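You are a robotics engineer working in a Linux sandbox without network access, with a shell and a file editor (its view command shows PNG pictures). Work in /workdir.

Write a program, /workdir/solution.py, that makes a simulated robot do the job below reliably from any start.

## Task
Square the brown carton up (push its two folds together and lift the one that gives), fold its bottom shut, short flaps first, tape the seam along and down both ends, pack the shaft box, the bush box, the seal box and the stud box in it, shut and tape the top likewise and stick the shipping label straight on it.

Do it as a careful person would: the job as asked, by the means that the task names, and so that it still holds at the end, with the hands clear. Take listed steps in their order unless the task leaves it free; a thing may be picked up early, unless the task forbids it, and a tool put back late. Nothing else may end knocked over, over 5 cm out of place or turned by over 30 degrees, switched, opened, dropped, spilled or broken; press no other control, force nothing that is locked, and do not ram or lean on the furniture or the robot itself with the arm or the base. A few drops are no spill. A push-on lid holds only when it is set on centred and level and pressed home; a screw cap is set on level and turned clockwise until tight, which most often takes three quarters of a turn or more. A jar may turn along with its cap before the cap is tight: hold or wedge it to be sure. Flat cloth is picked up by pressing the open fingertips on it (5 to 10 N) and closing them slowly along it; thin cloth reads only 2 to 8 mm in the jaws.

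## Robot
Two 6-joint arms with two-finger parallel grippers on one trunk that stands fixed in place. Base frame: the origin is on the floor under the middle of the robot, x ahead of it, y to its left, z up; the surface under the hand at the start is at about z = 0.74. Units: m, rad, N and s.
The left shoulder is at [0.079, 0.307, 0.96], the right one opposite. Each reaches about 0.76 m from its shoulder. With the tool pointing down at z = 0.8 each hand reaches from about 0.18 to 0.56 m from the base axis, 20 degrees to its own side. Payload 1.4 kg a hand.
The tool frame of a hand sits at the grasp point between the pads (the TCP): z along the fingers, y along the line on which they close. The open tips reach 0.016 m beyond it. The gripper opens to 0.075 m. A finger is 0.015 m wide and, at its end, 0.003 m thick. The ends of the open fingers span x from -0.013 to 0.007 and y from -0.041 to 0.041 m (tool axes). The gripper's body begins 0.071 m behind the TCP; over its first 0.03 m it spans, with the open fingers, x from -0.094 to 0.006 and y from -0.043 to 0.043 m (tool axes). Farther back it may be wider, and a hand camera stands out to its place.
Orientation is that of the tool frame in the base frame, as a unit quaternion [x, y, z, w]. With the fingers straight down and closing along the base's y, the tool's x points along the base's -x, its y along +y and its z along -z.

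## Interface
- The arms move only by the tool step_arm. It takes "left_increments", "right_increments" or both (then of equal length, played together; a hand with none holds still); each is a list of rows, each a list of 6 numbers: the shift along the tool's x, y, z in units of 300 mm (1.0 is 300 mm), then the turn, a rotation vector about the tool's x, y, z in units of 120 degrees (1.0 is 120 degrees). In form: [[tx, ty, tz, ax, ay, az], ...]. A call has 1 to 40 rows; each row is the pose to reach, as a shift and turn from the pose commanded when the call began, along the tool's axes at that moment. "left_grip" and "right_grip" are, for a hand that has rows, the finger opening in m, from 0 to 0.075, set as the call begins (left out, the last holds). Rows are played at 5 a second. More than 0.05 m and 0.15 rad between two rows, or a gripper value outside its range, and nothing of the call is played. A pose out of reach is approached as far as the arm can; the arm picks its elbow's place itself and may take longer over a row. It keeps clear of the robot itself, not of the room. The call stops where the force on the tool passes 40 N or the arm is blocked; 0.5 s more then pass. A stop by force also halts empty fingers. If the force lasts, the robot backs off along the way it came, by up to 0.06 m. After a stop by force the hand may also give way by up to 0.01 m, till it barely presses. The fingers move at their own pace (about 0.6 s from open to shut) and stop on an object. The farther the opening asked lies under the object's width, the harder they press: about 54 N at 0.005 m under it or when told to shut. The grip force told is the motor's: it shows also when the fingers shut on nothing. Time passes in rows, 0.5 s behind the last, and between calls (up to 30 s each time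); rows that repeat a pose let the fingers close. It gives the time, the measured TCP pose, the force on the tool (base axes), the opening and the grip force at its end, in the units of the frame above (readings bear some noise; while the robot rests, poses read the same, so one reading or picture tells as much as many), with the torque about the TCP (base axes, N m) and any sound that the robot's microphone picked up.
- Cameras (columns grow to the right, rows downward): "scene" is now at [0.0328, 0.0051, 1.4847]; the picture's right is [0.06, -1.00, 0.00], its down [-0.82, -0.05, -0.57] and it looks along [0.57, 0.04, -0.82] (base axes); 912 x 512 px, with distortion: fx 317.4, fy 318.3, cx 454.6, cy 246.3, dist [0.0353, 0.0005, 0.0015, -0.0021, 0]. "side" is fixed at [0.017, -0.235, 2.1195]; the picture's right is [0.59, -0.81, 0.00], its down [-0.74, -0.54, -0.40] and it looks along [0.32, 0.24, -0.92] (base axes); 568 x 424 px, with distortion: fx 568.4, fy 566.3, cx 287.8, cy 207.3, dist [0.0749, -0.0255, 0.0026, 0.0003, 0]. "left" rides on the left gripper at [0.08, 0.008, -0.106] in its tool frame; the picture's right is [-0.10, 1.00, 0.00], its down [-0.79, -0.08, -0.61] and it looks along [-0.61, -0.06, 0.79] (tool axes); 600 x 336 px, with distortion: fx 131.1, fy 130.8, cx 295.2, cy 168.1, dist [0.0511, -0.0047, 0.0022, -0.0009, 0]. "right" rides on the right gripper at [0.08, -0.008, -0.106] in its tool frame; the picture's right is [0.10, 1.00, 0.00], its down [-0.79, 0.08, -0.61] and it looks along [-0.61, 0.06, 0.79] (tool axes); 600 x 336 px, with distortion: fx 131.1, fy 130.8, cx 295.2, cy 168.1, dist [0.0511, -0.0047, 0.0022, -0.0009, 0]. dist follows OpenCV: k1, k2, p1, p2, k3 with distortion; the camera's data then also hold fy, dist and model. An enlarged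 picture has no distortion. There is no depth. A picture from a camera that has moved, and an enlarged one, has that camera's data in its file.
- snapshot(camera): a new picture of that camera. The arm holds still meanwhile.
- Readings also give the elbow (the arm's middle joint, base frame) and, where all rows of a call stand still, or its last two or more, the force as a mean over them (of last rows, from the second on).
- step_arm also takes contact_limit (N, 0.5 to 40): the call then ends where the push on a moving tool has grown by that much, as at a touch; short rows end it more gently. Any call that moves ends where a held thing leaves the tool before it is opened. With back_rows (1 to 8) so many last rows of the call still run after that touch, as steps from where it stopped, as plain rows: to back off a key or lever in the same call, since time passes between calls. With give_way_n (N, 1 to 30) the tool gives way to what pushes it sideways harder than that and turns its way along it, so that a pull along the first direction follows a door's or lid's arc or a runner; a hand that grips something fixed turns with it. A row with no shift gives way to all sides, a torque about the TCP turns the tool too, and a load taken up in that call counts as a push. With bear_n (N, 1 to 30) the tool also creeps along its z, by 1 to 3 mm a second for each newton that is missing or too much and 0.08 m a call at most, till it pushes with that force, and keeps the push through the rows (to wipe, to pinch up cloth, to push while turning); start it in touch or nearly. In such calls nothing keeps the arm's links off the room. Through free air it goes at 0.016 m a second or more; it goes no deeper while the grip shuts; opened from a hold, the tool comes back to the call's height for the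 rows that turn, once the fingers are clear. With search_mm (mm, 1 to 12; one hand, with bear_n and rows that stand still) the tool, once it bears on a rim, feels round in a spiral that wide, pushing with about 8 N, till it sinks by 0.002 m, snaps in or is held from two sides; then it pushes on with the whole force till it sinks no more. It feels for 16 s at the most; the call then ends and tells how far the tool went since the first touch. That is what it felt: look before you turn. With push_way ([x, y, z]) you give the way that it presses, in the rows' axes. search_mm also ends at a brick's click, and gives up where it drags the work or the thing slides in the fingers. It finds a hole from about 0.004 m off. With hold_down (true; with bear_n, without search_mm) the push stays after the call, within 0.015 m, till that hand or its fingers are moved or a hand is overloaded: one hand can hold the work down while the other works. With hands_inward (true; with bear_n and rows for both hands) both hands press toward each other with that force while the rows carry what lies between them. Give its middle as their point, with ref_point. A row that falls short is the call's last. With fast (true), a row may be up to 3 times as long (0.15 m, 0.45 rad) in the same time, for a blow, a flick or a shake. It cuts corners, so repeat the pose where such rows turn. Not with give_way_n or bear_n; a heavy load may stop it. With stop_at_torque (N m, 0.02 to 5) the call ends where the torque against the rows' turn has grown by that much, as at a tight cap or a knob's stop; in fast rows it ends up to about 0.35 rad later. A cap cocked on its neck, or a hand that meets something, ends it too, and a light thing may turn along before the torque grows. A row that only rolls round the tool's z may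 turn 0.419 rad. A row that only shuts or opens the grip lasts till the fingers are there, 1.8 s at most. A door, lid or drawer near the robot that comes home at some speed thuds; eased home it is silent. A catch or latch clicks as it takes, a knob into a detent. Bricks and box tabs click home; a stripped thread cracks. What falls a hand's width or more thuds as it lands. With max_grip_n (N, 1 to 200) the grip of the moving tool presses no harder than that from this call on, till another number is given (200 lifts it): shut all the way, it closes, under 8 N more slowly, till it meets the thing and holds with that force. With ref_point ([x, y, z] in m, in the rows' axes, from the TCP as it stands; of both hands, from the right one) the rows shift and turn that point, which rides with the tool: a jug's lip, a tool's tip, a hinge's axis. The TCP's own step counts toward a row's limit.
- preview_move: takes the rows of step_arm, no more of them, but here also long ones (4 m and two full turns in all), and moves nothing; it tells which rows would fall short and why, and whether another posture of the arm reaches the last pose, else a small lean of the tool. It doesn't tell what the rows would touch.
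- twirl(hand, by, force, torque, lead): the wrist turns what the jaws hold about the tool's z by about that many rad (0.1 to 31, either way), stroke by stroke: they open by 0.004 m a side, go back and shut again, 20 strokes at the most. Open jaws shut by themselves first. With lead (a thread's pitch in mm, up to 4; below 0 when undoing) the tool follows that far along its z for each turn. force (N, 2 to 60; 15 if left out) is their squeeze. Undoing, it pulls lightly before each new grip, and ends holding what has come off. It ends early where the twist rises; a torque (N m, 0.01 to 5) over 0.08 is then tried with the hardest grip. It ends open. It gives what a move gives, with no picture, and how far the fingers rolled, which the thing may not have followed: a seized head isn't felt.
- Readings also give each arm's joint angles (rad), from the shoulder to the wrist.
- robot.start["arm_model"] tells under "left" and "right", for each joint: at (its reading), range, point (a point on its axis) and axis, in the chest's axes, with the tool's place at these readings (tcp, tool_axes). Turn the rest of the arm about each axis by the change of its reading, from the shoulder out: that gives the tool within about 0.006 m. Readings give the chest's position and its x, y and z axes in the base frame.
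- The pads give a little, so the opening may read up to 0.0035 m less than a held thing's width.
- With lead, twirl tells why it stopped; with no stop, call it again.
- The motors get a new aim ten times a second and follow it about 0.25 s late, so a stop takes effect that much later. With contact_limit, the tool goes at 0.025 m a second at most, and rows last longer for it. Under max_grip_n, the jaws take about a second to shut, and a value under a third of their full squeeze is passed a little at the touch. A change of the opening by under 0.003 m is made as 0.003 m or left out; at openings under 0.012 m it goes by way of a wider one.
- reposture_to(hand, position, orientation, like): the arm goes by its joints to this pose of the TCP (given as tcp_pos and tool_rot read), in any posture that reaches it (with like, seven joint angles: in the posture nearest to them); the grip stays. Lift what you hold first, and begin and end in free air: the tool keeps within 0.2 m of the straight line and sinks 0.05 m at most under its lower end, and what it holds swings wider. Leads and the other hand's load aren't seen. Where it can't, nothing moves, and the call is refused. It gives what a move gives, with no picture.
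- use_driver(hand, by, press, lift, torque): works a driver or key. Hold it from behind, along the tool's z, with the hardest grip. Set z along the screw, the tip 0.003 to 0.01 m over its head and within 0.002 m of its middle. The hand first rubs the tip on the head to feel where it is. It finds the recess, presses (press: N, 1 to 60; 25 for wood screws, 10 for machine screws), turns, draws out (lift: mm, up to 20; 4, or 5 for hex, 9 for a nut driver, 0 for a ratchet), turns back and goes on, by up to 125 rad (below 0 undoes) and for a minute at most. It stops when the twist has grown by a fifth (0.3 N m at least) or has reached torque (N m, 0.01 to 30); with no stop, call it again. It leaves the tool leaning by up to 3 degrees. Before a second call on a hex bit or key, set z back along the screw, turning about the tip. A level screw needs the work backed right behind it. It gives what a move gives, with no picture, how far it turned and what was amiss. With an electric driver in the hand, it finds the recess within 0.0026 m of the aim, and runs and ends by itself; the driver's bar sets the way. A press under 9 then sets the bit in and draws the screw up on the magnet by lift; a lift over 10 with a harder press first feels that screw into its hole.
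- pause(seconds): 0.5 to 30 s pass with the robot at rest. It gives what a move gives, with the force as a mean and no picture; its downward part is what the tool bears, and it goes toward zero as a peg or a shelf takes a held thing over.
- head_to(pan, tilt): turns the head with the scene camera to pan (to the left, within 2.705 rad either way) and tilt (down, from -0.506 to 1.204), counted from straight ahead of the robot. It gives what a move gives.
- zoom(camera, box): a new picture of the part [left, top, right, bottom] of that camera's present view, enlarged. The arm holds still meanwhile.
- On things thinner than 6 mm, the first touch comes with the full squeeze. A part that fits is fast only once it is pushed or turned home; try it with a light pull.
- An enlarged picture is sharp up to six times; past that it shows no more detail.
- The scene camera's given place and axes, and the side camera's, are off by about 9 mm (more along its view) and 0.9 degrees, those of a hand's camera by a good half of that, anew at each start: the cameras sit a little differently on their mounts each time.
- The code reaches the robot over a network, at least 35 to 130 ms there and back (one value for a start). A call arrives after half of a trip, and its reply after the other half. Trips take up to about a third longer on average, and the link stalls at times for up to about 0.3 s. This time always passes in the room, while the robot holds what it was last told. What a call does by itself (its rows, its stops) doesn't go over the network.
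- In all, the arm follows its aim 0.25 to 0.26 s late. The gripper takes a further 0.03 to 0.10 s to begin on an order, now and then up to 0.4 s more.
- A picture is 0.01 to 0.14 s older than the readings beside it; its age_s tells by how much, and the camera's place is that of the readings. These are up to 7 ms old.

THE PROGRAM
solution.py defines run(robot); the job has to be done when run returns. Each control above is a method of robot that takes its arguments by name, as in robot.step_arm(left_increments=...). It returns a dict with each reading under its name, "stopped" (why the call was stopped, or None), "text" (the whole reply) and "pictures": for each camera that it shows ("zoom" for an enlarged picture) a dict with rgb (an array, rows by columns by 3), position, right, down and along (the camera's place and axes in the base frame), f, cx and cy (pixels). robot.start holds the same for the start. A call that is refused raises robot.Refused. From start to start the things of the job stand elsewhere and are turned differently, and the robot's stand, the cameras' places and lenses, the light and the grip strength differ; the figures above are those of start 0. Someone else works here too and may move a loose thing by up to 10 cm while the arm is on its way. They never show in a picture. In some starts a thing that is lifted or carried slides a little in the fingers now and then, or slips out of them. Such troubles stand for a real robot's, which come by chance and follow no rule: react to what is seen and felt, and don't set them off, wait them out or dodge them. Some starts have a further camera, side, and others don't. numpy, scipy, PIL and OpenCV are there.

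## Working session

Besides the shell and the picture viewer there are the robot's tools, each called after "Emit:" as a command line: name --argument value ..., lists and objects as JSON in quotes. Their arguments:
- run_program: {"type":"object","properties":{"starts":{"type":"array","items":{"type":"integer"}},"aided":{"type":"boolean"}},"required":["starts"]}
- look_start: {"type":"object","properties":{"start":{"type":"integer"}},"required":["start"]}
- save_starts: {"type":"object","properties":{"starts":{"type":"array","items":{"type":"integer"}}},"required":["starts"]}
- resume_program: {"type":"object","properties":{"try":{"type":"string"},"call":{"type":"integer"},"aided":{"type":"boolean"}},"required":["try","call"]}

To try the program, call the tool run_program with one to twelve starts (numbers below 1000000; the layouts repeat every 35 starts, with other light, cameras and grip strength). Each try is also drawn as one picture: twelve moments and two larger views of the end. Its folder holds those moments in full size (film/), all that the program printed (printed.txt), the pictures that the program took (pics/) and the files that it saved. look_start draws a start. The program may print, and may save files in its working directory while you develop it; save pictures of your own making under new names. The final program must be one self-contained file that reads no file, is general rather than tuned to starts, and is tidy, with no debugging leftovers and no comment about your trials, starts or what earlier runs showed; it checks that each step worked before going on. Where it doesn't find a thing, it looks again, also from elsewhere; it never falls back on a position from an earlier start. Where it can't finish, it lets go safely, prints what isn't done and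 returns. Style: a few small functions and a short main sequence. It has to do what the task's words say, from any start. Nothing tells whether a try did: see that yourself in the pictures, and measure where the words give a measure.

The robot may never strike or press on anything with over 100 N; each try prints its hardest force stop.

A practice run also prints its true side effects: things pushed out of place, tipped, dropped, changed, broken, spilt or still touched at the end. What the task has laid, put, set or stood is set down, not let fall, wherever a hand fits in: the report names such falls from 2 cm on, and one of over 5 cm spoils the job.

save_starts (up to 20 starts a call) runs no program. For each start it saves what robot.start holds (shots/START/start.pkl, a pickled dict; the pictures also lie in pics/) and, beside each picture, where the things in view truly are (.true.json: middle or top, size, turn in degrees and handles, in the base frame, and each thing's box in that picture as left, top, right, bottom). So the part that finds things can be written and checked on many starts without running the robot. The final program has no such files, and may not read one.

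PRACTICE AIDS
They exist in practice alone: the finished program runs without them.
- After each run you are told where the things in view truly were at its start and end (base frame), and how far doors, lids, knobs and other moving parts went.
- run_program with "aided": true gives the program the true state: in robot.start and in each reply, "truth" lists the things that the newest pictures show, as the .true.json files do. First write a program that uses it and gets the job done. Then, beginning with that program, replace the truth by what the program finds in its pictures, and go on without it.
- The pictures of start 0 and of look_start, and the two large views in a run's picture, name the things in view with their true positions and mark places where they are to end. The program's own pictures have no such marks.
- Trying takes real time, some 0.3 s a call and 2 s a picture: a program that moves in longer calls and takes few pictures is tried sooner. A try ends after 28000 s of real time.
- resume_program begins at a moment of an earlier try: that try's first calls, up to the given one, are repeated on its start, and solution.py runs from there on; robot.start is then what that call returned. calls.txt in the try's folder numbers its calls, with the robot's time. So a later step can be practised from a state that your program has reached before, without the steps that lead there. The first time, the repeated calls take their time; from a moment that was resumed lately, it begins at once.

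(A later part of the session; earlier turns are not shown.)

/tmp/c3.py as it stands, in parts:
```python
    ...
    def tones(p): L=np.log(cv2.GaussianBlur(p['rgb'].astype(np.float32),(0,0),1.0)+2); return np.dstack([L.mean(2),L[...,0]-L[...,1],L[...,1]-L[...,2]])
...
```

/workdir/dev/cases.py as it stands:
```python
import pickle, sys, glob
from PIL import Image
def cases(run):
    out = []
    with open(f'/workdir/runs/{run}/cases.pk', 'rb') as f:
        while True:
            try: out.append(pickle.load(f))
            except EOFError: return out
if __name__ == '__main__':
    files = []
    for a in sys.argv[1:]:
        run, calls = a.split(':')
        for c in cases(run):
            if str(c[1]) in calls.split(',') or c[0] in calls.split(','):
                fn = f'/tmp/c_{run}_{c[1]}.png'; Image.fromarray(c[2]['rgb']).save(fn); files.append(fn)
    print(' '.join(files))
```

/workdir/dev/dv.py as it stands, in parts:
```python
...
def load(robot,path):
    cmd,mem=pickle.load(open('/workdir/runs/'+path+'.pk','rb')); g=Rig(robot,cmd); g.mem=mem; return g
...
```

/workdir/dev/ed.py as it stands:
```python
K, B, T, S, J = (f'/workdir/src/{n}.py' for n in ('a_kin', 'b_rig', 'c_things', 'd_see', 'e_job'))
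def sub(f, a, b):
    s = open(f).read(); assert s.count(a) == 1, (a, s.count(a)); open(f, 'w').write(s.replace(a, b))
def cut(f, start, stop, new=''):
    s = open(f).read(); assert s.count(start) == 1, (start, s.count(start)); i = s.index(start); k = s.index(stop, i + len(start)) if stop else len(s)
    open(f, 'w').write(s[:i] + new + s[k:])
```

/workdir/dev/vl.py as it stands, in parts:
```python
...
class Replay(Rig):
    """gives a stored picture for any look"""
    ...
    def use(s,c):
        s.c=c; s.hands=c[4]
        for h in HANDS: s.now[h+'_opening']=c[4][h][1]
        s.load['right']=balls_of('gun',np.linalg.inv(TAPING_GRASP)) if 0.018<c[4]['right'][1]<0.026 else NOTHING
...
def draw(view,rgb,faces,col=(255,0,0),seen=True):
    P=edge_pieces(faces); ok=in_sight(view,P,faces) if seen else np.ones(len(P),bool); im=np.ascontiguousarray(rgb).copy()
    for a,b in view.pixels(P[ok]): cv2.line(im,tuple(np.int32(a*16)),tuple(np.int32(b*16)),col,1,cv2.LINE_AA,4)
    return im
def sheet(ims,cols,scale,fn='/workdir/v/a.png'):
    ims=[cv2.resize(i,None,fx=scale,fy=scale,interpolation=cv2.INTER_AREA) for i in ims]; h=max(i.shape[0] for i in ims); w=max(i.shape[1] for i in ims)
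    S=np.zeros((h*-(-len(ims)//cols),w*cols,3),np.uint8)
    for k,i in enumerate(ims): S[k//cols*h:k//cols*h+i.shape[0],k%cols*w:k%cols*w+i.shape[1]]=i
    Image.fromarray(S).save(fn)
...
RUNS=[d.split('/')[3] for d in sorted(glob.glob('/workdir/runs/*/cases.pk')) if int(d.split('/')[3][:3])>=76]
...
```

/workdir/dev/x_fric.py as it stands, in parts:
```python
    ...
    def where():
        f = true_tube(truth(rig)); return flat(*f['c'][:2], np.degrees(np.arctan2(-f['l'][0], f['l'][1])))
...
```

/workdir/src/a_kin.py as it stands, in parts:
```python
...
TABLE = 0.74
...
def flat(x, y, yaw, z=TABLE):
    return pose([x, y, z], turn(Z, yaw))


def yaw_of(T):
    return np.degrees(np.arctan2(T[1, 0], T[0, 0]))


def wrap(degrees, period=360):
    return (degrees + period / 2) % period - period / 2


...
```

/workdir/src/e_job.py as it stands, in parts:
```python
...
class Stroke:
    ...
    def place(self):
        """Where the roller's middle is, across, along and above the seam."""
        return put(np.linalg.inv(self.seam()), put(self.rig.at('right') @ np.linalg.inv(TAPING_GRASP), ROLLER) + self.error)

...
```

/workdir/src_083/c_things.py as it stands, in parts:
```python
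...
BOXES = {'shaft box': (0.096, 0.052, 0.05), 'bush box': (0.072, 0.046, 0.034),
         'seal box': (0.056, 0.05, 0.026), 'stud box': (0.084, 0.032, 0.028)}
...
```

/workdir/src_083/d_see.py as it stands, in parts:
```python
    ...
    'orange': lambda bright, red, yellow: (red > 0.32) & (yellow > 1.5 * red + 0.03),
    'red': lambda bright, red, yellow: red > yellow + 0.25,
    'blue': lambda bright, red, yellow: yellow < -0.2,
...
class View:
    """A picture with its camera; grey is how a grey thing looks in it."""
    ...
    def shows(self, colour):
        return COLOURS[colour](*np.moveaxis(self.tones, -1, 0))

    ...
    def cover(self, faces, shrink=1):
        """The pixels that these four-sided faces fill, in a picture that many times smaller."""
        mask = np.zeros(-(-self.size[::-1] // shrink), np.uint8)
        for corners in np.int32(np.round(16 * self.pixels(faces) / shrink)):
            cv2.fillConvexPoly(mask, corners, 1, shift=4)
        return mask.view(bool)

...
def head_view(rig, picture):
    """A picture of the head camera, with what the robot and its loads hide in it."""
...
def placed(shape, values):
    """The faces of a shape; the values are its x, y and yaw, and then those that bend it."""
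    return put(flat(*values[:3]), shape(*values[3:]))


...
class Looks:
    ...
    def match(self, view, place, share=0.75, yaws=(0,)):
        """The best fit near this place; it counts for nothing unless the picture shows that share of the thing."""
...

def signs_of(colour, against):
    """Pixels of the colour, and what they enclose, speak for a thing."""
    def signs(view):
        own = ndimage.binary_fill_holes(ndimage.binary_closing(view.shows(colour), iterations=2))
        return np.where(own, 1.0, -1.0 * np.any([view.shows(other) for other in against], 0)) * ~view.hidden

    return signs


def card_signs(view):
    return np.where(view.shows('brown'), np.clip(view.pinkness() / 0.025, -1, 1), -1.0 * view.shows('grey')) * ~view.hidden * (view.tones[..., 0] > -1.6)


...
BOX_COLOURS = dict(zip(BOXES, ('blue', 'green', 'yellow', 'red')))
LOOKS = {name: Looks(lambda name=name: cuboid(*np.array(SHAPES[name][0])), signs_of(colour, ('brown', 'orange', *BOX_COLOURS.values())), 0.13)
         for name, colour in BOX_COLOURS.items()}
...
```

```bash
cd /workdir && cat dev/lib.py; cat dev/dry.py | head -120; tail -40 runs/083_start84/o.txt
```

```text
import glob, json, pickle, sys
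import numpy as np
from PIL import Image
for f in sorted(glob.glob('/workdir/src/*.py')):
    if 'e_job' in f and 'survey' not in globals(): survey=None
    exec(open(f).read())
np.set_printoptions(precision=3, suppress=True, linewidth=200)
log=print
def pic(f):
    c=json.load(open(f[:-4]+'.json')); c['rgb']=np.array(Image.open(f).convert('RGB')); return c
class Fake(Rig):
    def __init__(s):
        s.blocks={}; s.places={}; s.load={h:np.zeros((0,4)) for h in HANDS}; s.now={'left_opening':0.075,'right_opening':0.075}
"""dry.py [noise] layouts... : runs the job on an ideal robot and reports reach and clearance."""
import sys, time, traceback, inspect
exec(open('/workdir/dev/lib.py').read())
exec('def true_tube' + open('/workdir/dev/aid.py').read().split('def true_tube')[1].split('def true_pose')[0])
def true_pose(x): return flat(*x['centre'][:2], x['yaw'], x['foot_top_z'][0])
def show(T): return f'({T[0,3]:.2f},{T[1,3]:.2f},{yaw_of(T):.0f})'
LAY = pickle.load(open('/workdir/dev/layouts.pk', 'rb'))
class Robot:
    def __init__(s, start):
        s.start = start; s.T = {h: pose(start[h + '_tcp_pos'], Rotation.from_quat(start[h + '_tool_rot']).as_matrix()) for h in HANDS}
        s.open = {h: 0.075 for h in HANDS}; s.t = 0; s.width = 0; s.worst = {}; s.cpu = time.process_time()
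    def reply(s):
        r = {'stopped': None, 'time': s.t}
        for h in HANDS: r.update({h + '_tcp_pos': s.T[h][:3, 3], h + '_tool_rot': Rotation.from_matrix(s.T[h][:3, :3]).as_quat(), h + '_opening': s.open[h]})
        return r
    def flag(s, what, v):
        who = [f.function for f in inspect.stack(0)[2:9] if f.function not in ('call', 'play', 'move', 'step_arm', 'track', 'shift', '<lambda>', 'grip', 'wrapped')][:2]
        k = (what, '<'.join(who)); s.worst[k] = min(v, s.worst.get(k, 9))
    def step_arm(s, **a):
        rows = {}
        for h in HANDS:
            if h + '_grip' in a: s.open[h] = max(a[h + '_grip'], s.width if a[h + '_grip'] == 0 else 0)
            if h + '_increments' not in a: continue
            inc = np.array(a[h + '_increments']); P = [s.T[h] @ pose(r[:3] * 0.3, Rotation.from_rotvec(r[3:] * np.radians(120)).as_matrix()) for r in inc]
            if any(d > 0.05 or g > 0.15 for d, g in map(gap, [s.T[h]] + P, P)): s.flag('STEP', -1)
            rows[h] = P; s.T[h] = P[-1]; n = len(P)
        balls = {}
        for h in HANDS:
            q = np.array([joints(h, T) for T in rows.get(h, [s.T[h]])]); balls[h] = arm_balls(h, q, s.rig.riding(h, s.open[h]))
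            if h not in rows: continue
            m = np.minimum(q - LOW, HIGH - q).min(0)
            if m.min() < -0.03: s.flag(f'{h[0]} joint{m.argmin() + 1}', m.min())
            for name, bl in [('body', BODY)] + list(s.rig.blocks.items()):
                if name in ('carton', 'table') or name == s.target: continue
                c = clearance(balls[h], bl).min()
                if c < (-0.006 if name == 'body' else -0.002): s.flag(f'{h[0]} {name}', c)
        c = min(clearance(balls['left'][min(i, len(balls['left']) - 1)][None], [], balls['right'][min(i, len(balls['right']) - 1)])[0] for i in range(0, n, 2))
        if c < 0.005: s.flag('arms', c)
        s.t += n / 5 + 0.6; return s.reply()
    def pause(s, seconds): s.t += seconds; return s.reply()
    def head_to(s, **a): s.t += 1; return s.reply()
def jitter(T, d, a): return pose(T[:3, 3] + NOISE * np.r_[RNG.uniform(-d, d, 2), 0], turn(Z, NOISE * RNG.uniform(-a, a)) @ T[:3, :3])
def find(rig, name): return note(rig, name, rig.places[name])
def has_moved(rig, hand, name): return False
def find_carton(rig, shape=None): shape = shape or rig.shape; rig.flaps = find_flaps(rig, None, shape.split()[0]); return note(rig, 'carton', rig.places['carton'], shape)
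def find_held_carton(rig, shape): return find_carton(rig, shape)
def is_taped(rig, end): find_carton(rig, end + ' shut'); return True
def has_turned(*a): return True
def label_waits(*a): return True
def is_packed(*a): return True
def taped_share(*a): return 1
def find_laid_label(rig, P): return P
def find_tube(rig): return note_tube(rig, rig.places['carton'], rig.shear)
def true_shear(rig): return rig.shear
def find_roller(*a): return None
def find_packed(*a): pass
def find_flaps(rig, C, end): return dict(rig.__dict__.setdefault('bent', {}).get(end, dict(left=0, right=0, far=0, near=0)))
def _bent(rig, on, spans, *a):
    who = inspect.stack(0)[2]; end = who.frame.f_locals['end']; a = find_flaps(rig, None, end)
    a.update(dict(far=50, near=50) if 'long' in who.function else dict(left=90, right=90, near=27 * (end == 'top'))); rig.bent[end] = a
def turn_report(*a): pass
def tape_shot(*a): pass
def flaps(*a): pass
def truth(*a): pass
Rig.anchor = lambda s, h: s.adrift.discard(h)
Rig.allows = lambda *a: True
def span(rig): rig.sp = getattr(rig, 'sp', 0.1) - 0.002; return rig.sp
def roller_report(*a): return ''
def find_label(rig): return rig.places['label']
def find_held_label(rig, P): return P
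def wrap_fn(name, before=None, after=None):
    f = globals()[name]
    def wrapped(rig, *a, **k):
        if before: before(rig, *a)
        r = f(rig, *a, **k)
        if after: after(rig, *a)
        return r
    globals()[name] = wrapped
def _p(rig, hand, name, grasp, width, *a): rig.robot.width = width; rig.robot.target = name; rig.robot.count[name] = rig.robot.count.get(name, 0) + 1
wrap_fn('pick', _p, lambda rig, *a: setattr(rig.robot, 'width', 0))
wrap_fn('tape_right_end', lambda rig, *a: setattr(Rig, 'heard', property(lambda s: 'rip snap', lambda s, v: None)))
def _d(rig, start, goal, *a):
    rig.robot.count['drag'] = rig.robot.count.get('drag', 0) + 1; rig.places['carton'] = jitter(goal, 0.015, 3)
wrap_fn('drag', None, _d)
wrap_fn('turn_over', None, lambda rig, *a: rig.places.update(carton=jitter(rig.places['carton'], 0.008, 3)))
wrap_fn('bend', None, _bent)
Stroke.touch = lambda s, *a: s.roll(*a)
wrap_fn('crack_open', None, lambda rig, *a: setattr(rig, 'shear', 45))
wrap_fn('lift_fold', None, lambda rig, C, angles: setattr(rig, 'shear', min(90, angles[-1])))
wrap_fn('fold_short_flaps', None, lambda rig, *a: rig.places.update(carton=jitter(rig.places['carton'], 0.015, 3)))
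if 'slide_box' in globals():
    def _s(rig, name, place, *a): os.environ.get('V') and print(' slide', name, show(rig.places[name]), show(place)); rig.robot.count['slide'] = rig.robot.count.get('slide', 0) + 1; note(rig, name, jitter(place, 0.01, 8))
    wrap_fn('slide_box', lambda rig, name, *a: setattr(rig.robot, 'target', name), _s)
wrap_fn('swing_poses_', None) if 0 else 0
wrap_fn('swing_to', lambda rig, *a: rig.robot.count.update(swing=rig.robot.count.get('swing', 0) + 1))
wrap_fn('take_label', lambda rig, *a: setattr(rig.robot, 'target', 'feeder'))
def setup(s):
    start = pickle.load(open(f'/workdir/shots/{s}/start.pkl', 'rb')); robot = Robot(start); rig = robot.rig = Rig(robot); robot.target = None; robot.count = {}
    t = {k.replace('brown carton ', ''): v for k, v in LAY[s].items()}
    fs = glob.glob(f'/workdir/runs/064_start{s}/data.pk')
    if fs: T, d = pickle.load(open(fs[0], 'rb')); t.update({k.replace('brown carton ', ''): v for k, v in T.items()})
    near, right, left, foot, a, b = TABLES2[s]
    if s not in (0, 1, 2, 3, 4, 5, 7, 8, 10, 12, 13, 14, 19, 21, 23, 24, 25, 26, 34): right = left - 1.29; a, b = TABLES[s][4:] if s in TABLES else (-0.22, 0.22)
    if s == 18: foot, a, b = 0.656, -0.146, 0.274
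    rig.table = block(pose(), [near, right, -2], [near + 0.7, left, 0]); rig.blocks['table'] = [block(pose(), [near - 0.02, right, 0.6], [1.2, left, TABLE])]
    rig.blocks['leaflet'] = [block(pose([foot - 0.005, 0, TABLE], turn(Y, 12)), [0, a - 0.01, 0], [0.12, b + 0.01, 0.29])]
    lb = t['shipping label']; rig.places['label'] = flat(*lb['centre'][:2], lb['yaw'] + 90, 0.815); note(rig, 'feeder', flat(*lb['centre'][:2], lb['yaw'] + 90) @ pose([0.026, 0, 0]))
    f = true_tube(t); note_tube(rig, flat(*f['c'][:2], np.degrees(np.arctan2(-f['l'][0], f['l'][1]))) @ pose([0, 0.087, 0]), 0)
    rig.places['gun home'] = note(rig, 'gun', true_pose(t['red tape gun']) if 'red tape gun' in t else flat(lb['centre'][0] + 0.05, lb['centre'][1] + 0.17, 0))
    for b in BOXES: note(rig, b, true_pose(t[b]))
    rig.retire(); rig.shear = 0
    return rig
TABLES, TABLES2 = (pickle.load(open(f'/workdir/dev/tables{k}.pk', 'rb')) for k in ('', '2'))
import os
log = lambda *a: (a[0] == 'no way' or a[0] == 'left in the way' and a[1] or a[0] == 'label plan' and print(*a[:4], a[-1], end=' | ')) and print(*a)
if os.environ.get('NOLEAD'): STIFFNESS = STIFFNESS * 1000
if __name__ == '__main__':
    NOISE = float(sys.argv[1]); last = int(sys.argv[2])
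    for s in map(int, sys.argv[3:]) if sys.argv[3:] else range(35):
        RNG = np.random.default_rng(s); t0 = time.process_time(); rig = setup(s); err = ''
tube (0.436 0.189 -26) 2.0 off [-2.  -0.3  0.  -0.1] 0.1
   match [ 0.574  0.38  10.   ] 0.97 1.0 shaft box @97
shaft box (0.576 0.382 -171) 0 off [-1.8 -2.3  0.   1. ]
   match [  0.373   0.493 -67.5  ] 0.92 1.0 bush box @98
bush box (0.375 0.497 113) 0 off [-1.9 -4.2  0.  -0.5]
   match [  0.521   0.495 -68.   ] 0.97 1.0 seal box @99
seal box (0.524 0.498 -69) 0 off [-3.4 -3.   0.   1. ]
   match [  0.297   0.48  -60.   ] 0.49 1.0 stud box @100
   match [  0.298   0.479 -62.   ] 0.49 1.0 stud box @102
   match [  0.297   0.48  -63.5  ] 0.48 1.0 stud box @105
   match [  0.298   0.479 -61.   ] 0.49 1.0 stud box @108
RETRY 110 the stud box is not to be seen as it should be None
   match [  0.434   0.188 -26.087   2.127] 0.86 1.0 tube @112
tube (0.436 0.189 -26) 2.0 off [-1.8 -0.4  0.  -0. ] 0.1
   match [ 0.574  0.38  10.   ] 0.97 1.0 shaft box @113
shaft box (0.576 0.382 -171) 0 off [-1.8 -2.3  0.   1. ]
   match [  0.373   0.494 -67.5  ] 0.93 1.0 bush box @114
bush box (0.375 0.497 113) 0 off [-1.9 -3.   0.  -0.5]
   match [  0.521   0.495 -68.   ] 0.97 1.0 seal box @115
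seal box (0.524 0.498 -69) 0 off [-3.4 -3.   0.   1. ]
   match [  0.297   0.48  -62.   ] 0.49 1.0 stud box @116
   match [  0.297   0.479 -62.   ] 0.49 1.0 stud box @118
   match [  0.297   0.48  -60.   ] 0.49 1.0 stud box @121
   match [  0.298   0.478 -61.5  ] 0.49 1.0 stud box @124
                                              ~~~~~~~~~~^^^^^
  File "solution.py", line 2285, in place_flat
    clear_boxes(rig, (space[0][:3], None), space)
    ~~~~~~~~~~~^^^^^^^^^^^^^^^^^^^^^^^^^^^^^^^^^^
  File "solution.py", line 2269, in clear_boxes
    names = [name for name in BOXES if stands_clear(name, find(rig, name), zone) < -0.004]
                                                          ~~~~^^^^^^^^^^^
  File "solution.py", line 1223, in f
    r = real(rig, *a); guarded(report)(rig, r, *a); return r
  File "solution.py", line 1049, in find
    return note(rig, name, LOOKS[name].search(rig, name, rig.places.get(name))[0])
                           ~~~~~~~~~~~~~~~~~~^^^^^^^^^^^^^^^^^^^^^^^^^^^^^^^^^
  File "solution.py", line 866, in search
    raise Trouble(f'the {name} is not to be seen as it should be')
<run_path>.Trouble: the stud box is not to be seen as it should be
```

```bash
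cd /workdir && cat src/a_kin.py
```

```text
"""Squares a flat carton, tapes its bottom, packs four boxes, tapes its top and labels it."""
import re
from collections import namedtuple
from functools import partial

import cv2
import numpy as np
from scipy import ndimage
from scipy.optimize import least_squares
from scipy.spatial.transform import Rotation

# ---------------------------------------------------------------- geometry

X, Y, Z = np.eye(3)
TABLE = 0.74
HANDS = ('left', 'right')
SIGN = {'left': 1, 'right': -1}


class Trouble(Exception):
    """A step did not work."""


class Slipped(Trouble):
    """A thing has left the jaws."""

    def __init__(self, name):
        super().__init__(f'the {name} slipped from the fingers')
        self.name = name


def unit(v):
    return np.asarray(v, float) / np.linalg.norm(v)


def turn(axis, degrees):
    return Rotation.from_rotvec(np.radians(degrees) * unit(axis)).as_matrix()


def pose(p=(0, 0, 0), R=np.eye(3)):
    T = np.eye(4)
    T[:3, :3], T[:3, 3] = R, p
    return T


def flat(x, y, yaw, z=TABLE):
    return pose([x, y, z], turn(Z, yaw))


def yaw_of(T):
    return np.degrees(np.arctan2(T[1, 0], T[0, 0]))


def wrap(degrees, period=360):
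    return (degrees + period / 2) % period - period / 2


def put(T, points):
    return np.asarray(points, float) @ T[:3, :3].T + T[:3, 3]


def moved(T, shift):
    return pose(T[:3, 3] + shift, T[:3, :3])


def backed(T, distance):
    return moved(T, -distance * T[:3, 2])


def axes(z, x):
    z = unit(z)
    x = unit(x - np.dot(x, z) * z)
    return np.column_stack([x, np.cross(z, x), z])


def aim(azimuth, lean=0, side=0, roll=0):
    """Tool pointing down, then leant toward the azimuth, with the camera on the other side, and toward its left."""
    return turn(Z, azimuth) @ turn(X, side) @ turn(Y, -lean) @ axes(-Z, -X) @ turn(Z, roll)


def tip(p, R):
    """Tool pose with the fingertips at p."""
    return pose(np.asarray(p, float) - 0.016 * R[:, 2], R)


def tip_of(T):
    return put(T, 0.016 * Z)


def gap(A, B):
    return np.linalg.norm(A[:3, 3] - B[:3, 3]), Rotation.from_matrix(A[:3, :3].T @ B[:3, :3]).magnitude()


def near(A, B, distance, degrees):
    return gap(A, B)[0] < distance and gap(A, B)[1] < np.radians(degrees)


def between(A, B, s):
    step = Rotation.from_matrix(A[:3, :3].T @ B[:3, :3]).as_rotvec()
    return pose(A[:3, 3] + s * (B[:3, 3] - A[:3, 3]), A[:3, :3] @ Rotation.from_rotvec(s * step).as_matrix())


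# ---------------------------------------------------------------- the arms

LOW = np.array([-1.9, -1.536, 0.51, -1.536, -1.536, -2.059])
HIGH = np.array([1.9, 2.059, 3.054, 1.536, 1.536, 2.059])
STIFFNESS = np.array([80., 80, 80, 10, 10, 10])
UPPER, FORE, CRANK, WRIST, PALM = 0.264, 0.2522, 0.2402, 0.0739, np.array([0.044, 0, 0.1664])


def shoulder(hand):
    return np.array([0.06, 0.3 * SIGN[hand], 0.96])


def joints(hand, T):
    """Joint angles for a tool pose; out of reach, those of the stretched arm."""
    p = put(T, -PALM) - shoulder(hand)
    yaw = np.arctan2(p[1], p[0])
    x, _, z = (turn(Z, -np.degrees(yaw)) @ T[:3, :3]).T
    pitch = (np.arctan2(z[0], z[2]) + 0.5) % (2 * np.pi) - 0.5
    r, h = np.hypot(p[0], p[1]) - 0.02 - WRIST * np.sin(pitch), p[2] - WRIST * np.cos(pitch)
    c = np.clip((r * r + h * h - UPPER ** 2 - FORE ** 2) / (2 * UPPER * FORE), -1, 1)
    lift = np.arctan2(r, h) - np.arctan2(FORE * np.sqrt(1 - c * c), UPPER + FORE * c)
    elbow = np.arccos(c) + CRANK
    x0 = np.array([np.cos(pitch), 0, -np.sin(pitch)])
    roll = np.arctan2(np.cross(x0, x) @ z, x0 @ x)
    return np.array([yaw, lift, elbow, pitch - lift - elbow, np.arcsin(np.clip(z[1], -1, 1)), roll])


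def margin(hand, poses):
    """Least distance of the joints from their limits over these poses."""
    q = np.array([joints(hand, T) for T in np.reshape(poses, (-1, 4, 4))])
    return min((q - LOW).min(), (HIGH - q).min())


def chain(hand, q):
    """Shoulder, elbow, both wrist points and the wrist's motor, and the tool pose, for rows of joint angles."""
    yaw, lift, elbow, pitch, swing, roll = np.atleast_2d(q).T
    out = np.column_stack([np.cos(yaw), np.sin(yaw), 0 * yaw])
    points = [shoulder(hand) + 0.02 * out]
    for length, a in ((UPPER, lift), (FORE, lift + elbow - CRANK), (WRIST, lift + elbow + pitch),
                      (0.056, lift + elbow + pitch - np.pi / 2)):
        points.append(points[-1] + length * (np.sin(a)[:, None] * out + np.cos(a)[:, None] * Z))
    R = (Rotation.from_euler('ZYX', np.column_stack([yaw, lift + elbow + pitch, -swing]))
         * Rotation.from_rotvec(roll[:, None] * Z)).as_matrix()
    T = np.tile(np.eye(4), (len(yaw), 1, 1))
    T[:, :3, :3], T[:, :3, 3] = R, points[3] + R @ PALM
    return np.stack(points, 1), T


def tool(hand, q):
    return chain(hand, q)[1][0]


def within(hand, T):
    """The pose T or, where a joint would pass its limit, the nearest one that has the fingertips in the same place."""
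    def miss(q):
        S = tool(hand, q)
        return np.r_[30 * (tip_of(S) - tip_of(T)), Rotation.from_matrix(S[:3, :3].T @ T[:3, :3]).as_rotvec()]

    if margin(hand, T) > 0.015:
        return T
    return tool(hand, least_squares(miss, np.clip(joints(hand, T), LOW + 0.03, HIGH - 0.03), bounds=(LOW + 0.02, HIGH - 0.02), max_nfev=20).x)


def jacobian(hand, q, point):
    T = chain(hand, np.vstack([q, q + 1e-5 * np.eye(6)]))[1]
    places = (T @ np.linalg.inv(T[0]) @ np.r_[point, 1])[:, :3]
    return (places[1:] - places[0]).T / 1e-5


def lead_for(hand, T, force, point=None):
    """How far the commands of the soft joints must lead for the hand to push with this force."""
    return jacobian(hand, joints(hand, T), tip_of(T) if point is None else point).T @ force / STIFFNESS


def force_of(hand, T, lead, point=None):
    weight = np.array([1, 1, 1, 3, 3, 3.])
    J = jacobian(hand, joints(hand, T), tip_of(T) if point is None else point)
    return np.linalg.lstsq(J.T * weight[:, None], STIFFNESS * lead * weight, rcond=None)[0]


def leading(hand, T, lead):
    """The command that is ahead of T by this lead, but not so far that the arm counts as blocked."""
    q = joints(hand, T)
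    return tool(hand, np.clip(q + lead * min(1, 0.115 / (gap(tool(hand, q + lead), T)[0] + 1e-9)), LOW + 0.02, HIGH - 0.02))


def pushing(hand, T, force):
    """The command under which the hand stands at T and pushes with this force."""
    T = within(hand, T)
    return leading(hand, T, lead_for(hand, T, force))


# ---------------------------------------------------------------- keeping clear

def rod(a, b, radius, count):
    """Balls (x, y, z, radius) in a row."""
    return np.c_[np.linspace(a, b, count), np.full(count, radius)]


def hand_balls(opening):
    balls = [rod([x, -0.027, -0.084], [x, 0.027, -0.084], 0.017, 3) for x in (-0.01, -0.044, -0.078)]
    balls += [rod([-0.044, 0, -0.12], [-0.044, 0, -0.15], 0.032, 2), rod([0.01, 0, -0.128], [0.06, 0, -0.125], 0.009, 4),
              rod([0.09, 0, -0.123], [0.09, 0, -0.123], 0.025, 1)]
    for side in (1, -1):
        near, far = side * (opening / 2 + 0.002), side * (opening / 2 + 0.011)
        balls += [rod([0, near, 0.011], [-0.002, far, -0.06], 0.005, 6),
                  rod([-0.004, near, 0.011], [-0.079, far, -0.063], 0.005, 7)]
    return np.vstack(balls)


def arm_balls(hand, q, riding):
    """Balls of the arm and of all that rides with its tool, for rows of joint angles."""
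    points, T = chain(hand, q)
    parts = []
    for link, radius, shares in ((0, 0.045, (0.4, 0.6, 0.8, 1)), (1, 0.04, (0.15, 0.3, 0.45, 0.6, 0.75, 0.9)), (2, 0.038, (0, 0.5, 1)),
                                 (3, 0.033, (1,))):
        for s in shares:
            parts.append(np.c_[points[:, link] + s * (points[:, link + 1] - points[:, link]), np.full(len(T), radius)])
    carried = np.einsum('nij,bj->nbi', T[:, :3, :3], riding[:, :3]) + T[:, None, :3, 3]
    radii = np.broadcast_to(riding[:, 3:], carried.shape[:2] + (1,))
    return np.concatenate([np.stack(parts, 1), np.concatenate([carried, radii], 2)], 1)


def block(T, low, high):
    """An obstacle that spans from low to high in the frame T."""
    return T @ pose(np.add(low, high) / 2), np.subtract(high, low) / 2


def clearance(balls, blocks, others=None):
    """Least free distance of each row of balls."""
    least = np.full(len(balls), 1.0)
    for T, half in blocks:
        d = np.abs((balls[..., :3] - T[:3, 3]) @ T[:3, :3]) - half
        d = np.linalg.norm(np.maximum(d, 0), axis=-1) + np.minimum(d.max(-1), 0) - balls[..., 3]
        least = np.minimum(least, d.min(1))
    if others is not None:
        a, b = balls[..., :3], others[:, :3]
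        d = np.sqrt(np.abs((a * a).sum(-1)[..., None] + (b * b).sum(-1) - 2 * a @ b.T))
        least = np.minimum(least, (d - balls[..., 3:] - others[:, 3]).min((1, 2)))
    return least


BODY = [block(pose(), [-0.07, -0.41, 0.8], [0.175, 0.41, 0.89]), block(pose(), [-0.07, -0.04, 0.8], [0.01, 0.04, 1.5])]
LEVER = np.array([0.45, 0.45, 0.35, 0.25, 0.2, 0.12])


def route(start, goal, clear):
    """Joint angles to pass from start to goal; clear tells the free distance for rows of them."""
    ends = np.array([start, goal])
    at_ends, room = clear(ends) - 0.002, 0.03

    def length(a, b):
        return np.linalg.norm((a - b) * LEVER, axis=-1)

    def free(a, b):
        q = np.linspace(a, b, int(length(a, b) / 0.012) + 2)
        return (clear(q) >= np.minimum(room, (at_ends + 0.1 * length(q[:, None], ends)).min(1))).all()

    if free(start, goal):
        return [goal]
    chance = np.random.default_rng(0)
    trees = [[[start]], [[goal]]]
    for n in range(4000):
        room = 0.03 - 0.006 * (n // 900)
        mine, other = trees[n % 2], trees[1 - n % 2]
        spread = chance.choice([0.03, 0.07, 0.15])
        q = np.clip(chance.choice(ends + np.outer([1, -1], goal - start) * chance.random() ** 2 / 2)
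                    + chance.normal(0, spread, 6) / LEVER / 1.5, LOW + 0.08, HIGH - 0.08)
        branch = min(mine, key=lambda b: length(b[-1], q))
        if not free(branch[-1], q):
            continue
        mine.append(branch + [q])
        facing = min(other, key=lambda b: length(b[-1], q))
        if free(q, facing[-1]):
            return shortened((mine[-1] + facing[::-1])[::1 - 2 * (n % 2)], free)[1:]
    log('no way', start, goal, at_ends)
    raise Trouble('the arm found no free way')


def shortened(path, free):
    for _ in range(3):
        path = [path[0]] + [q for a, b in zip(path, path[1:]) for q in np.linspace(a, b, 4)[1:]]
        kept, i = [path[0]], 0
        while i < len(path) - 1:
            i = next((k for k in range(len(path) - 1, i + 1, -1) if free(path[i], path[k])), i + 1)
            kept.append(path[i])
        path = kept[::-1]
    return path[::-1]
```

```bash
cd /workdir && cat > /tmp/a.py <<'E'
exec(open('/workdir/dev/vl.py').read())
ims=[]
for c in cases('083_start84'):
    if c[0]=='fit stud box' and c[1] in (100,) or c[0]=='fit stud box' and c[1]<20:
        v=View(c[2],*c[6]); rgb=c[2]['rgb']; print(c[1], c[5], c[6][1])
        s=LOOKS['stud box'].signs(v); F=placed(LOOKS['stud box'].shape,c[5][0])
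        ins=v.cover(F); print(np.percentile(v.tones[ins],[5,25,50,75,95],axis=0)); 
        ims+=[draw(v,rgb,F), np.uint8(np.dstack([s*127+128]*3))]
sheet(ims,2,0.8)
E
python3 /tmp/a.py
```

```text
100 (array([  0.297,   0.48 , -60.   ]), np.float32(0.49407318), np.float64(1.0)) [-0.    -0.036  0.013]
[[-1.001  0.015  0.072]
 [-0.573  0.022  0.08 ]
 [-0.247  0.177  0.231]
 [ 0.553  0.947  0.288]
 [ 0.642  1.243  0.583]]
```

View /workdir/v/a.png

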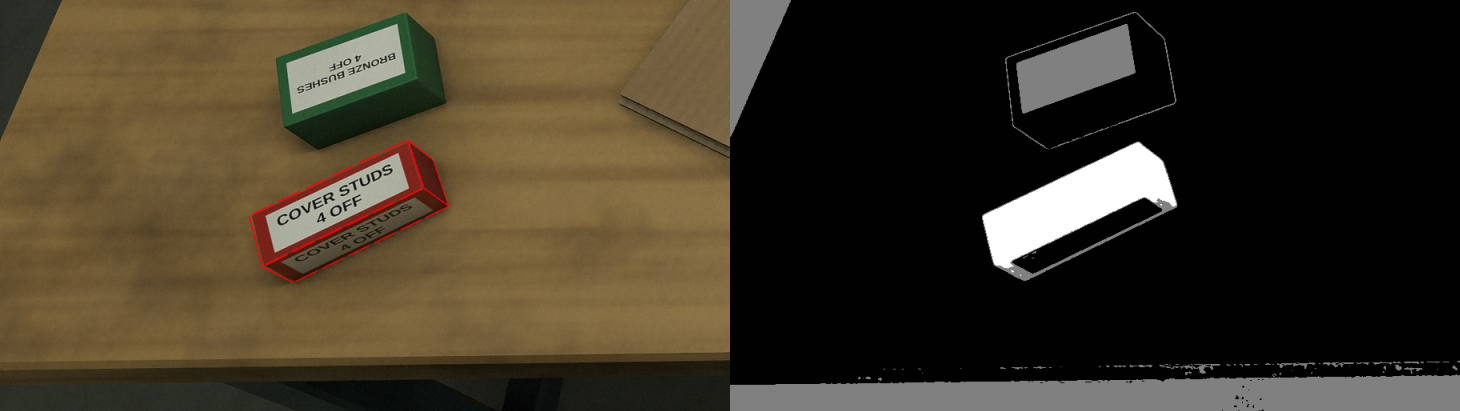

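```bash
cd /workdir && cat > /tmp/b.py <<'E'
exec(open('/workdir/dev/vl.py').read())
runs=[r for r in RUNS if int(r[:3])>=81]
out=[]
for r in runs:
    for c in cases(r):
        if c[0][:4]=='fit ' and c[0][4:] in (*BOXES,'gun') and len(c)>6:
            out.append((r,c))
        if c[0].startswith('packed '): out.append((r,c))
pickle.dump(out,open('/tmp/boxcases.pk','wb')); print(len(out), runs)
for r,c in out:
    if c[0][:4]=='fit ' and c[5][1]<0.75 and c[2]['rgb'].shape[1]>700:
        t=c[3].get('red tape gun' if c[0][4:]=='gun' else c[0][4:]); d=np.hypot(*(c[5][0][:2]-t['centre'][:2])) if t else -1
        if d<0.02: print(r,c[0],c[1],round(float(c[5][1]),2),round(c[5][2],2),round(d*1000),end=' | ')
E
python3 /tmp/b.py
```

```text
936 ['082_start12', '082_start14', '082_start15', '082_start32', '082_start6', '082_start9', '082_start98', '083_start63', '083_start67', '083_start71', '083_start72', '083_start73', '083_start78', '083_start80', '083_start84', '083_start86', '083_start87', '083_start90', '083_start93']
082_start12 fit stud box 22 0.62 1.0 2 | 082_start12 fit stud box 23 0.63 1.0 2 | 082_start12 fit stud box 26 0.61 1.0 0 | 082_start12 fit gun 43 0.75 0.49 11 | 082_start15 fit bush box 18 0.72 1.0 3 | 082_start15 fit bush box 19 0.71 1.0 3 | 082_start15 fit gun 38 0.71 0.5 17 | 082_start32 fit stud box 22 0.58 1.0 2 | 082_start32 fit stud box 23 0.58 1.0 3 | 082_start32 fit stud box 26 0.58 1.0 2 | 082_start32 fit stud box 29 0.56 1.0 4 | 082_start98 fit shaft box 16 0.65 1.0 5 | 082_start98 fit shaft box 17 0.66 1.0 3 | 082_start98 fit shaft box 20 0.61 1.0 4 | 083_start63 fit shaft box 16 0.68 1.0 3 | 083_start63 fit shaft box 17 0.69 1.0 2 | 083_start63 fit shaft box 55 0.69 1.0 2 | 083_start63 fit shaft box 57 0.69 1.0 2 | 083_start63 fit shaft box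 73 0.69 1.0 3 | 083_start63 fit shaft box 91 0.66 1.0 3 | 083_start63 fit shaft box 93 0.64 1.0 4 | 083_start63 fit shaft box 108 0.67 1.0 3 | 083_start63 fit shaft box 110 0.66 1.0 3 | 083_start63 fit shaft box 112 0.65 1.0 3 | 083_start63 fit shaft box 118 0.66 1.0 3 | 083_start63 fit shaft box 120 0.66 1.0 3 | 083_start63 fit shaft box 122 0.65 1.0 3 | 083_start63 fit shaft box 138 0.67 1.0 3 | 083_start63 fit shaft box 140 0.67 1.0 3 | 083_start63 fit shaft box 147 0.67 1.0 3 | 083_start63 fit shaft box 149 0.65 1.0 3 | 083_start63 fit shaft box 150 0.65 1.0 3 | 083_start67 fit stud box 22 0.59 1.0 1 | 083_start67 fit stud box 23 0.59 1.0 2 | 083_start67 fit stud box 26 0.57 1.0 2 | 083_start67 fit stud box 29 0.52 1.0 4 | 083_start67 fit stud box 66 0.59 1.0 1 | 083_start67 fit stud box 68 0.6 1.0 2 | 083_start67 fit stud box 70 0.59 1.0 1 | 083_start67 fit stud box 71 0.55 1.0 3 | 083_start67 fit stud box 89 0.59 1.0 1 | 083_start67 fit stud box 91 0.58 1.0 2 | 083_start67 fit stud box 92 0.53 1.0 4 | 083_start67 fit stud box 95 0.59 1.0 2 | 083_start67 fit stud box 116 0.59 1.0 1 | 083_start67 fit stud box 118 0.6 1.0 1 | 083_start67 fit stud box 119 0.54 1.0 3 | 083_start67 fit stud box 122 0.57 1.0 3 | 083_start67 fit stud box 139 0.55 0.3 1 | 083_start67 fit stud box 141 0.6 1.0 1 | 083_start67 fit stud box 143 0.58 1.0 2 | 083_start67 fit stud box 144 0.59 1.0 2 | 083_start67 fit stud box 151 0.6 1.0 1 | 083_start67 fit stud box 153 0.58 1.0 2 | 083_start67 fit stud box 154 0.59 1.0 2 | 083_start67 fit stud box 157 0.58 1.0 3 | 083_start67 fit seal box 535 0.0 0.0 1 | 083_start67 fit stud box 562 0.0 0.0 1 | 083_start67 fit stud box 564 0.58 1.0 2 | 083_start67 fit stud box 566 0.6 1.0 1 | 083_start67 fit stud box 567 0.59 1.0 1 | 083_start71 fit shaft box 86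 0.0 0.0 1 | 083_start71 fit shaft box 102 0.0 0.0 1 | 083_start72 fit seal box 537 0.0 0.0 2 | 083_start73 fit stud box 511 0.0 0.0 3 | 083_start78 fit shaft box 16 0.61 1.0 6 | 083_start78 fit shaft box 17 0.65 1.0 6 | 083_start78 fit shaft box 20 0.64 1.0 5 | 083_start78 fit shaft box 60 0.65 1.0 5 | 083_start78 fit shaft box 62 0.65 1.0 5 | 083_start78 fit shaft box 64 0.62 1.0 5 | 083_start78 fit shaft box 82 0.64 1.0 6 | 083_start78 fit shaft box 84 0.64 1.0 7 | 083_start78 fit shaft box 99 0.64 1.0 6 | 083_start78 fit shaft box 101 0.64 1.0 6 | 083_start78 fit shaft box 103 0.61 1.0 6 | 083_start78 fit shaft box 111 0.64 1.0 6 | 083_start78 fit shaft box 113 0.61 1.0 6 | 083_start78 fit shaft box 129 0.59 0.12 18 | 083_start78 fit shaft box 131 0.64 1.0 6 | 083_start78 fit shaft box 133 0.61 1.0 6 | 083_start78 fit shaft box 140 0.65 1.0 5 | 083_start78 fit shaft box 142 0.62 1.0 5 | 083_start78 fit shaft box 143 0.61 1.0 6 | 083_start78 fit shaft box 421 0.6 1.0 5 | 083_start78 fit shaft box 423 0.65 1.0 5 | 083_start78 fit shaft box 425 0.61 1.0 5 | 083_start78 fit bush box 460 0.0 0.0 4 | 083_start78 fit stud box 530 0.0 0.0 4 | 083_start84 fit stud box 22 0.66 1.0 3 | 083_start84 fit stud box 25 0.65 1.0 3 | 083_start84 fit stud box 26 0.65 1.0 3 | 083_start84 fit stud box 63 0.66 1.0 4 | 083_start84 fit stud box 65 0.65 1.0 4 | 083_start84 fit stud box 67 0.65 1.0 4 | 083_start84 fit stud box 82 0.42 0.64 3 | 083_start84 fit stud box 84 0.49 1.0 4 | 083_start84 fit stud box 86 0.49 1.0 4 | 083_start84 fit stud box 89 0.5 1.0 4 | 083_start84 fit stud box 92 0.48 1.0 3 | 083_start84 fit stud box 100 0.49 1.0 3 | 083_start84 fit stud box 102 0.49 1.0 4 | 083_start84 fit stud box 105 0.48 1.0 3 | 083_start84 fit stud box 108 0.49 1.0 4 | 083_start84 fit stud box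 116 0.49 1.0 3 | 083_start84 fit stud box 118 0.49 1.0 4 | 083_start84 fit stud box 121 0.49 1.0 3 | 083_start84 fit stud box 124 0.49 1.0 4 | 083_start86 fit shaft box 72 0.0 0.0 12 | 083_start86 fit shaft box 406 0.47 0.75 2 | 083_start86 fit bush box 430 0.0 0.0 2 | 083_start86 fit stud box 478 0.0 0.0 2 | 083_start86 fit stud box 480 0.73 1.0 2 | 083_start87 fit seal box 191 0.7 0.04 3 | 083_start90 fit stud box 22 0.61 1.0 4 | 083_start90 fit stud box 25 0.61 1.0 2 | 083_start90 fit stud box 28 0.62 1.0 4 | 083_start90 fit stud box 65 0.62 1.0 4 | 083_start90 fit stud box 67 0.61 1.0 4 | 083_start90 fit stud box 69 0.62 1.0 4 | 083_start90 fit stud box 90 0.61 1.0 4 | 083_start90 fit stud box 92 0.62 1.0 4 | 083_start90 fit stud box 95 0.62 1.0 2 | 083_start90 fit stud box 114 0.61 1.0 3 | 083_start90 fit stud box 116 0.62 1.0 3 | 083_start90 fit stud box 117 0.61 1.0 3 | 083_start90 fit stud box 120 0.61 1.0 3 | 083_start90 fit stud box 140 0.61 1.0 3 | 083_start90 fit stud box 142 0.61 1.0 4 | 083_start90 fit stud box 145 0.61 1.0 2 | 083_start90 fit stud box 148 0.61 1.0 5 | 083_start90 fit stud box 165 0.72 0.24 4 | 083_start90 fit stud box 167 0.69 1.0 2 | 083_start90 fit stud box 174 0.69 1.0 3 | 083_start90 fit stud box 176 0.68 1.0 3 | 083_start90 fit shaft box 471 0.68 1.0 2 | 083_start90 fit shaft box 486 0.73 1.0 2 | 083_start90 fit shaft box 504 0.71 0.45 6 | 083_start90 fit bush box 528 0.0 0.0 3 | 083_start90 fit seal box 557 0.0 0.0 8 | 083_start90 fit seal box 559 0.74 1.0 4 | 083_start90 fit stud box 601 0.0 0.0 9 | 083_start90 fit stud box 603 0.68 1.0 3 | 083_start93 fit gun 37 0.66 0.56 13 | 
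```

```bash
cd /workdir && cp -r src src_084 && cat > /tmp/e.py <<'E'
exec(open('/workdir/dev/ed.py').read())
cut(S,'def signs_of(colour, against):','def card_signs','''def hulls(mask):
    """The mask with each of its parts filled up to be convex."""
    filled = np.uint8(mask)
    for part in cv2.findContours(filled, cv2.RETR_EXTERNAL, cv2.CHAIN_APPROX_SIMPLE)[0]:
        cv2.fillConvexPoly(filled, cv2.convexHull(part), 1)
    return filled.view(bool)


def signs_of(colour, against, fill=ndimage.binary_fill_holes):
    """Pixels of the colour, and what they enclose, speak for a thing."""
    def signs(view):
        own = fill(ndimage.binary_closing(view.shows(colour), iterations=2))
        return np.where(own, 1.0, -1.0 * np.any([view.shows(other) for other in against], 0)) * ~view.hidden

    return signs


''')
sub(S,"signs_of(colour, ('brown', 'orange', *BOX_COLOURS.values())), 0.13)","signs_of(colour, ('brown', 'orange', *BOX_COLOURS.values()), hulls), 0.13)")
sub(S,"red > yellow + 0.25,","(red > yellow + 0.25) | (red > 0.6) & (red > 0.9 * yellow),")
E
python3 /tmp/e.py; cat > /tmp/c.py <<'E'
exec(open('/workdir/dev/vl.py').read())
out=pickle.load(open('/tmp/boxcases.pk','rb')); rig=Replay(); res=[]
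for i,(r,c) in enumerate(out):
    if c[0][:4]=='fit ' and c[2]['rgb'].shape[1]>700 and (c[5][1]<0.75 and i%2==0 or i%9==0):
        name=c[0][4:]; t=c[3].get('red tape gun' if name=='gun' else name)
        if not t or c[5][2]<0.3: continue
        rig.use(c); rig.mount,rig.grey=c[6]; v=head_view(rig,c[2]); z=t['foot_top_z'][0]
        if abs(z-TABLE)>0.02 and name!='gun': continue
        f=LOOKS[name].match(v,flat(*c[5][0][:3],z),0.3); d0=np.hypot(*(c[5][0][:2]-t['centre'][:2])); d=np.hypot(*(f.place[:2,3]-t['centre'][:2]))
        res.append((r,name,c[1],round(float(c[5][1]),2),round(float(f.quality),2),round(d0*1000),round(d*1000),round(wrap(yaw_of(f.place)-t['yaw'],180))))
import collections
for n in (*BOXES,'gun'):
    a=np.array([x[3:] for x in res if x[1]==n and x[5]<20]); print(n,len(a),'q before',np.percentile(a[:,0],[0,10,50]),'after',np.percentile(a[:,1],[0,10,50]),'err',a[:,2].mean().round(1),a[:,3].mean().round(1),a[:,3].max(),abs(a[:,4]).max())
print([x for x in res if x[4]<0.75 or x[5]>=20])
E
time python3 /tmp/c.py
```

```text
shaft box 35 q before [0.6  0.62 0.67] after [0.75 0.77 0.8 ] err 3.9 3.9 7.0 7.0
bush box 17 q before [0.71 0.84 0.95] after [0.82  0.892 0.95 ] err 2.6 2.6 5.0 2.0
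seal box 15 q before [0.74  0.804 0.96 ] after [0.95 0.95 0.97] err 2.7 2.7 5.0 2.0
stud box 47 q before [0.42 0.49 0.6 ] after [0.77 0.84 0.93] err 2.9 2.8 6.0 3.0
gun 13 q before [0.66  0.718 0.96 ] after [0.88  0.886 0.97 ] err 4.5 2.7 9.0 2.0
[('083_start63', 'gun', 303, -0.09, 0.0, 383, 390, 32), ('083_start63', 'gun', 305, 0.11, 0.0, 841, 901, 11), ('083_start63', 'gun', 309, -0.0, 0.0, 422, 457, 14), ('083_start63', 'gun', 313, -0.09, 0.0, 385, 385, 31), ('083_start63', 'gun', 314, 0.07, 0.0, 424, 424, 0), ('083_start63', 'gun', 315, 0.07, 0.0, 425, 425, 0), ('083_start63', 'gun', 321, -0.09, 0.0, 386, 394, 30), ('083_start63', 'gun', 323, 0.13, 0.0, 841, 889, 0), ('083_start63', 'gun', 327, -0.04, 0.0, 421, 457, 4), ('083_start63', 'gun', 331, -0.06, 0.0, 393, 393, 32), ('083_start63', 'gun', 333, -0.04, 0.0, 845, 858, -18), ('083_start78', 'stud box', 557, -1.0, -1.0, 52, 90, -76), ('083_start78', 'stud box', 577, -1.0, -1.0, 85, 91, -75), ('083_start87', 'stud box', 103, -1.0, 0.0, 195, 215, 33), ('083_start90', 'shaft box', 497, 0.0, 0.0, 385, 385, 56), ('083_start90', 'stud box', 628, -1.01, -1.01, 139, 139, -2), ('083_start90', 'stud box', 639, 0.59, 0.5, 727, 718, 43), ('083_start90', 'stud box', 650, 0.55, 0.51, 727, 718, 44)]
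real	0m20.019s
user	0m18.342s
sys	0m1.800s
```

```bash
cd /workdir && grep -n -B6 -A3 "VISION BAD packed" runs/083_start78/o.txt runs/083_start90/o.txt | cut -c1-260 | grep -v match; cat > /tmp/a.py <<'E'
exec(open('/workdir/dev/vl.py').read())
ims=[]
for r in ('083_start78','083_start90','083_start71','083_start72'):
  cs=cases(r); k=[i for i,c in enumerate(cs) if c[0]=='packed stud box'][0]
  for c in cs[k:k+2]:
    print(r,c[0],c[1]); ims.append(cv2.resize(c[2]['rgb'],(800,450)))
sheet(ims,2,0.9)
E
python3 /tmp/a.py
```

```text
runs/083_start78/o.txt-335-stud box (0.423 0.549 118) 0 off [-2.6 -3.5  0.   0. ]
runs/083_start78/o.txt-337-has_moved stud box False 4
runs/083_start78/o.txt-338-  in shaf [ 28. -67.  32.] 86 0 bush [-32. -70.  30.] 81 90 seal [28. 54. 20.] 89 0 stud [-24.  39.  21.] 85 0
runs/083_start78/o.txt-339-is_packed stud box False True carton moved [2.6 2.3 0.  1. ]
runs/083_start78/o.txt:340:  VISION BAD packed 553
runs/083_start78/o.txt-342-carton top open (0.450 0.090 8) 0.792 88 off [ 1.2 -3.4  0.   0.9] {'left': 12, 'far': 0, 'near': -1, 'right': 0} [4, 3, 2, -1]
--
runs/083_start90/o.txt-353-stud box (0.301 0.451 -92) 0 off [-1.  -2.7  0.  -1. ]
runs/083_start90/o.txt-355-has_moved stud box False 3
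runs/083_start90/o.txt-356-  in shaf [ 22. -61.  32.] 83 0 bush [-33. -66.  30.] 87 90 seal [59. 66. 20.] 87 0 stud [-21.  59.  21.] 86 0
runs/083_start90/o.txt-357-is_packed stud box False True carton moved [-2.   2.1  0.   1.5]
runs/083_start90/o.txt:358:  VISION BAD packed 624
runs/083_start90/o.txt-360-carton top open (0.476 0.018 6) 0.792 88 off [ 1.2 -1.6  0.  -0.2] {'near': 0, 'left': 8, 'far': -1, 'right': 0} [7, 3, 1, 1]
083_start78 packed stud box 552
083_start78 packed 553
083_start90 packed stud box 623
083_start90 packed 624
083_start71 packed stud box 546
083_start71 packed 547
083_start72 packed stud box 587
083_start72 packed 588
```

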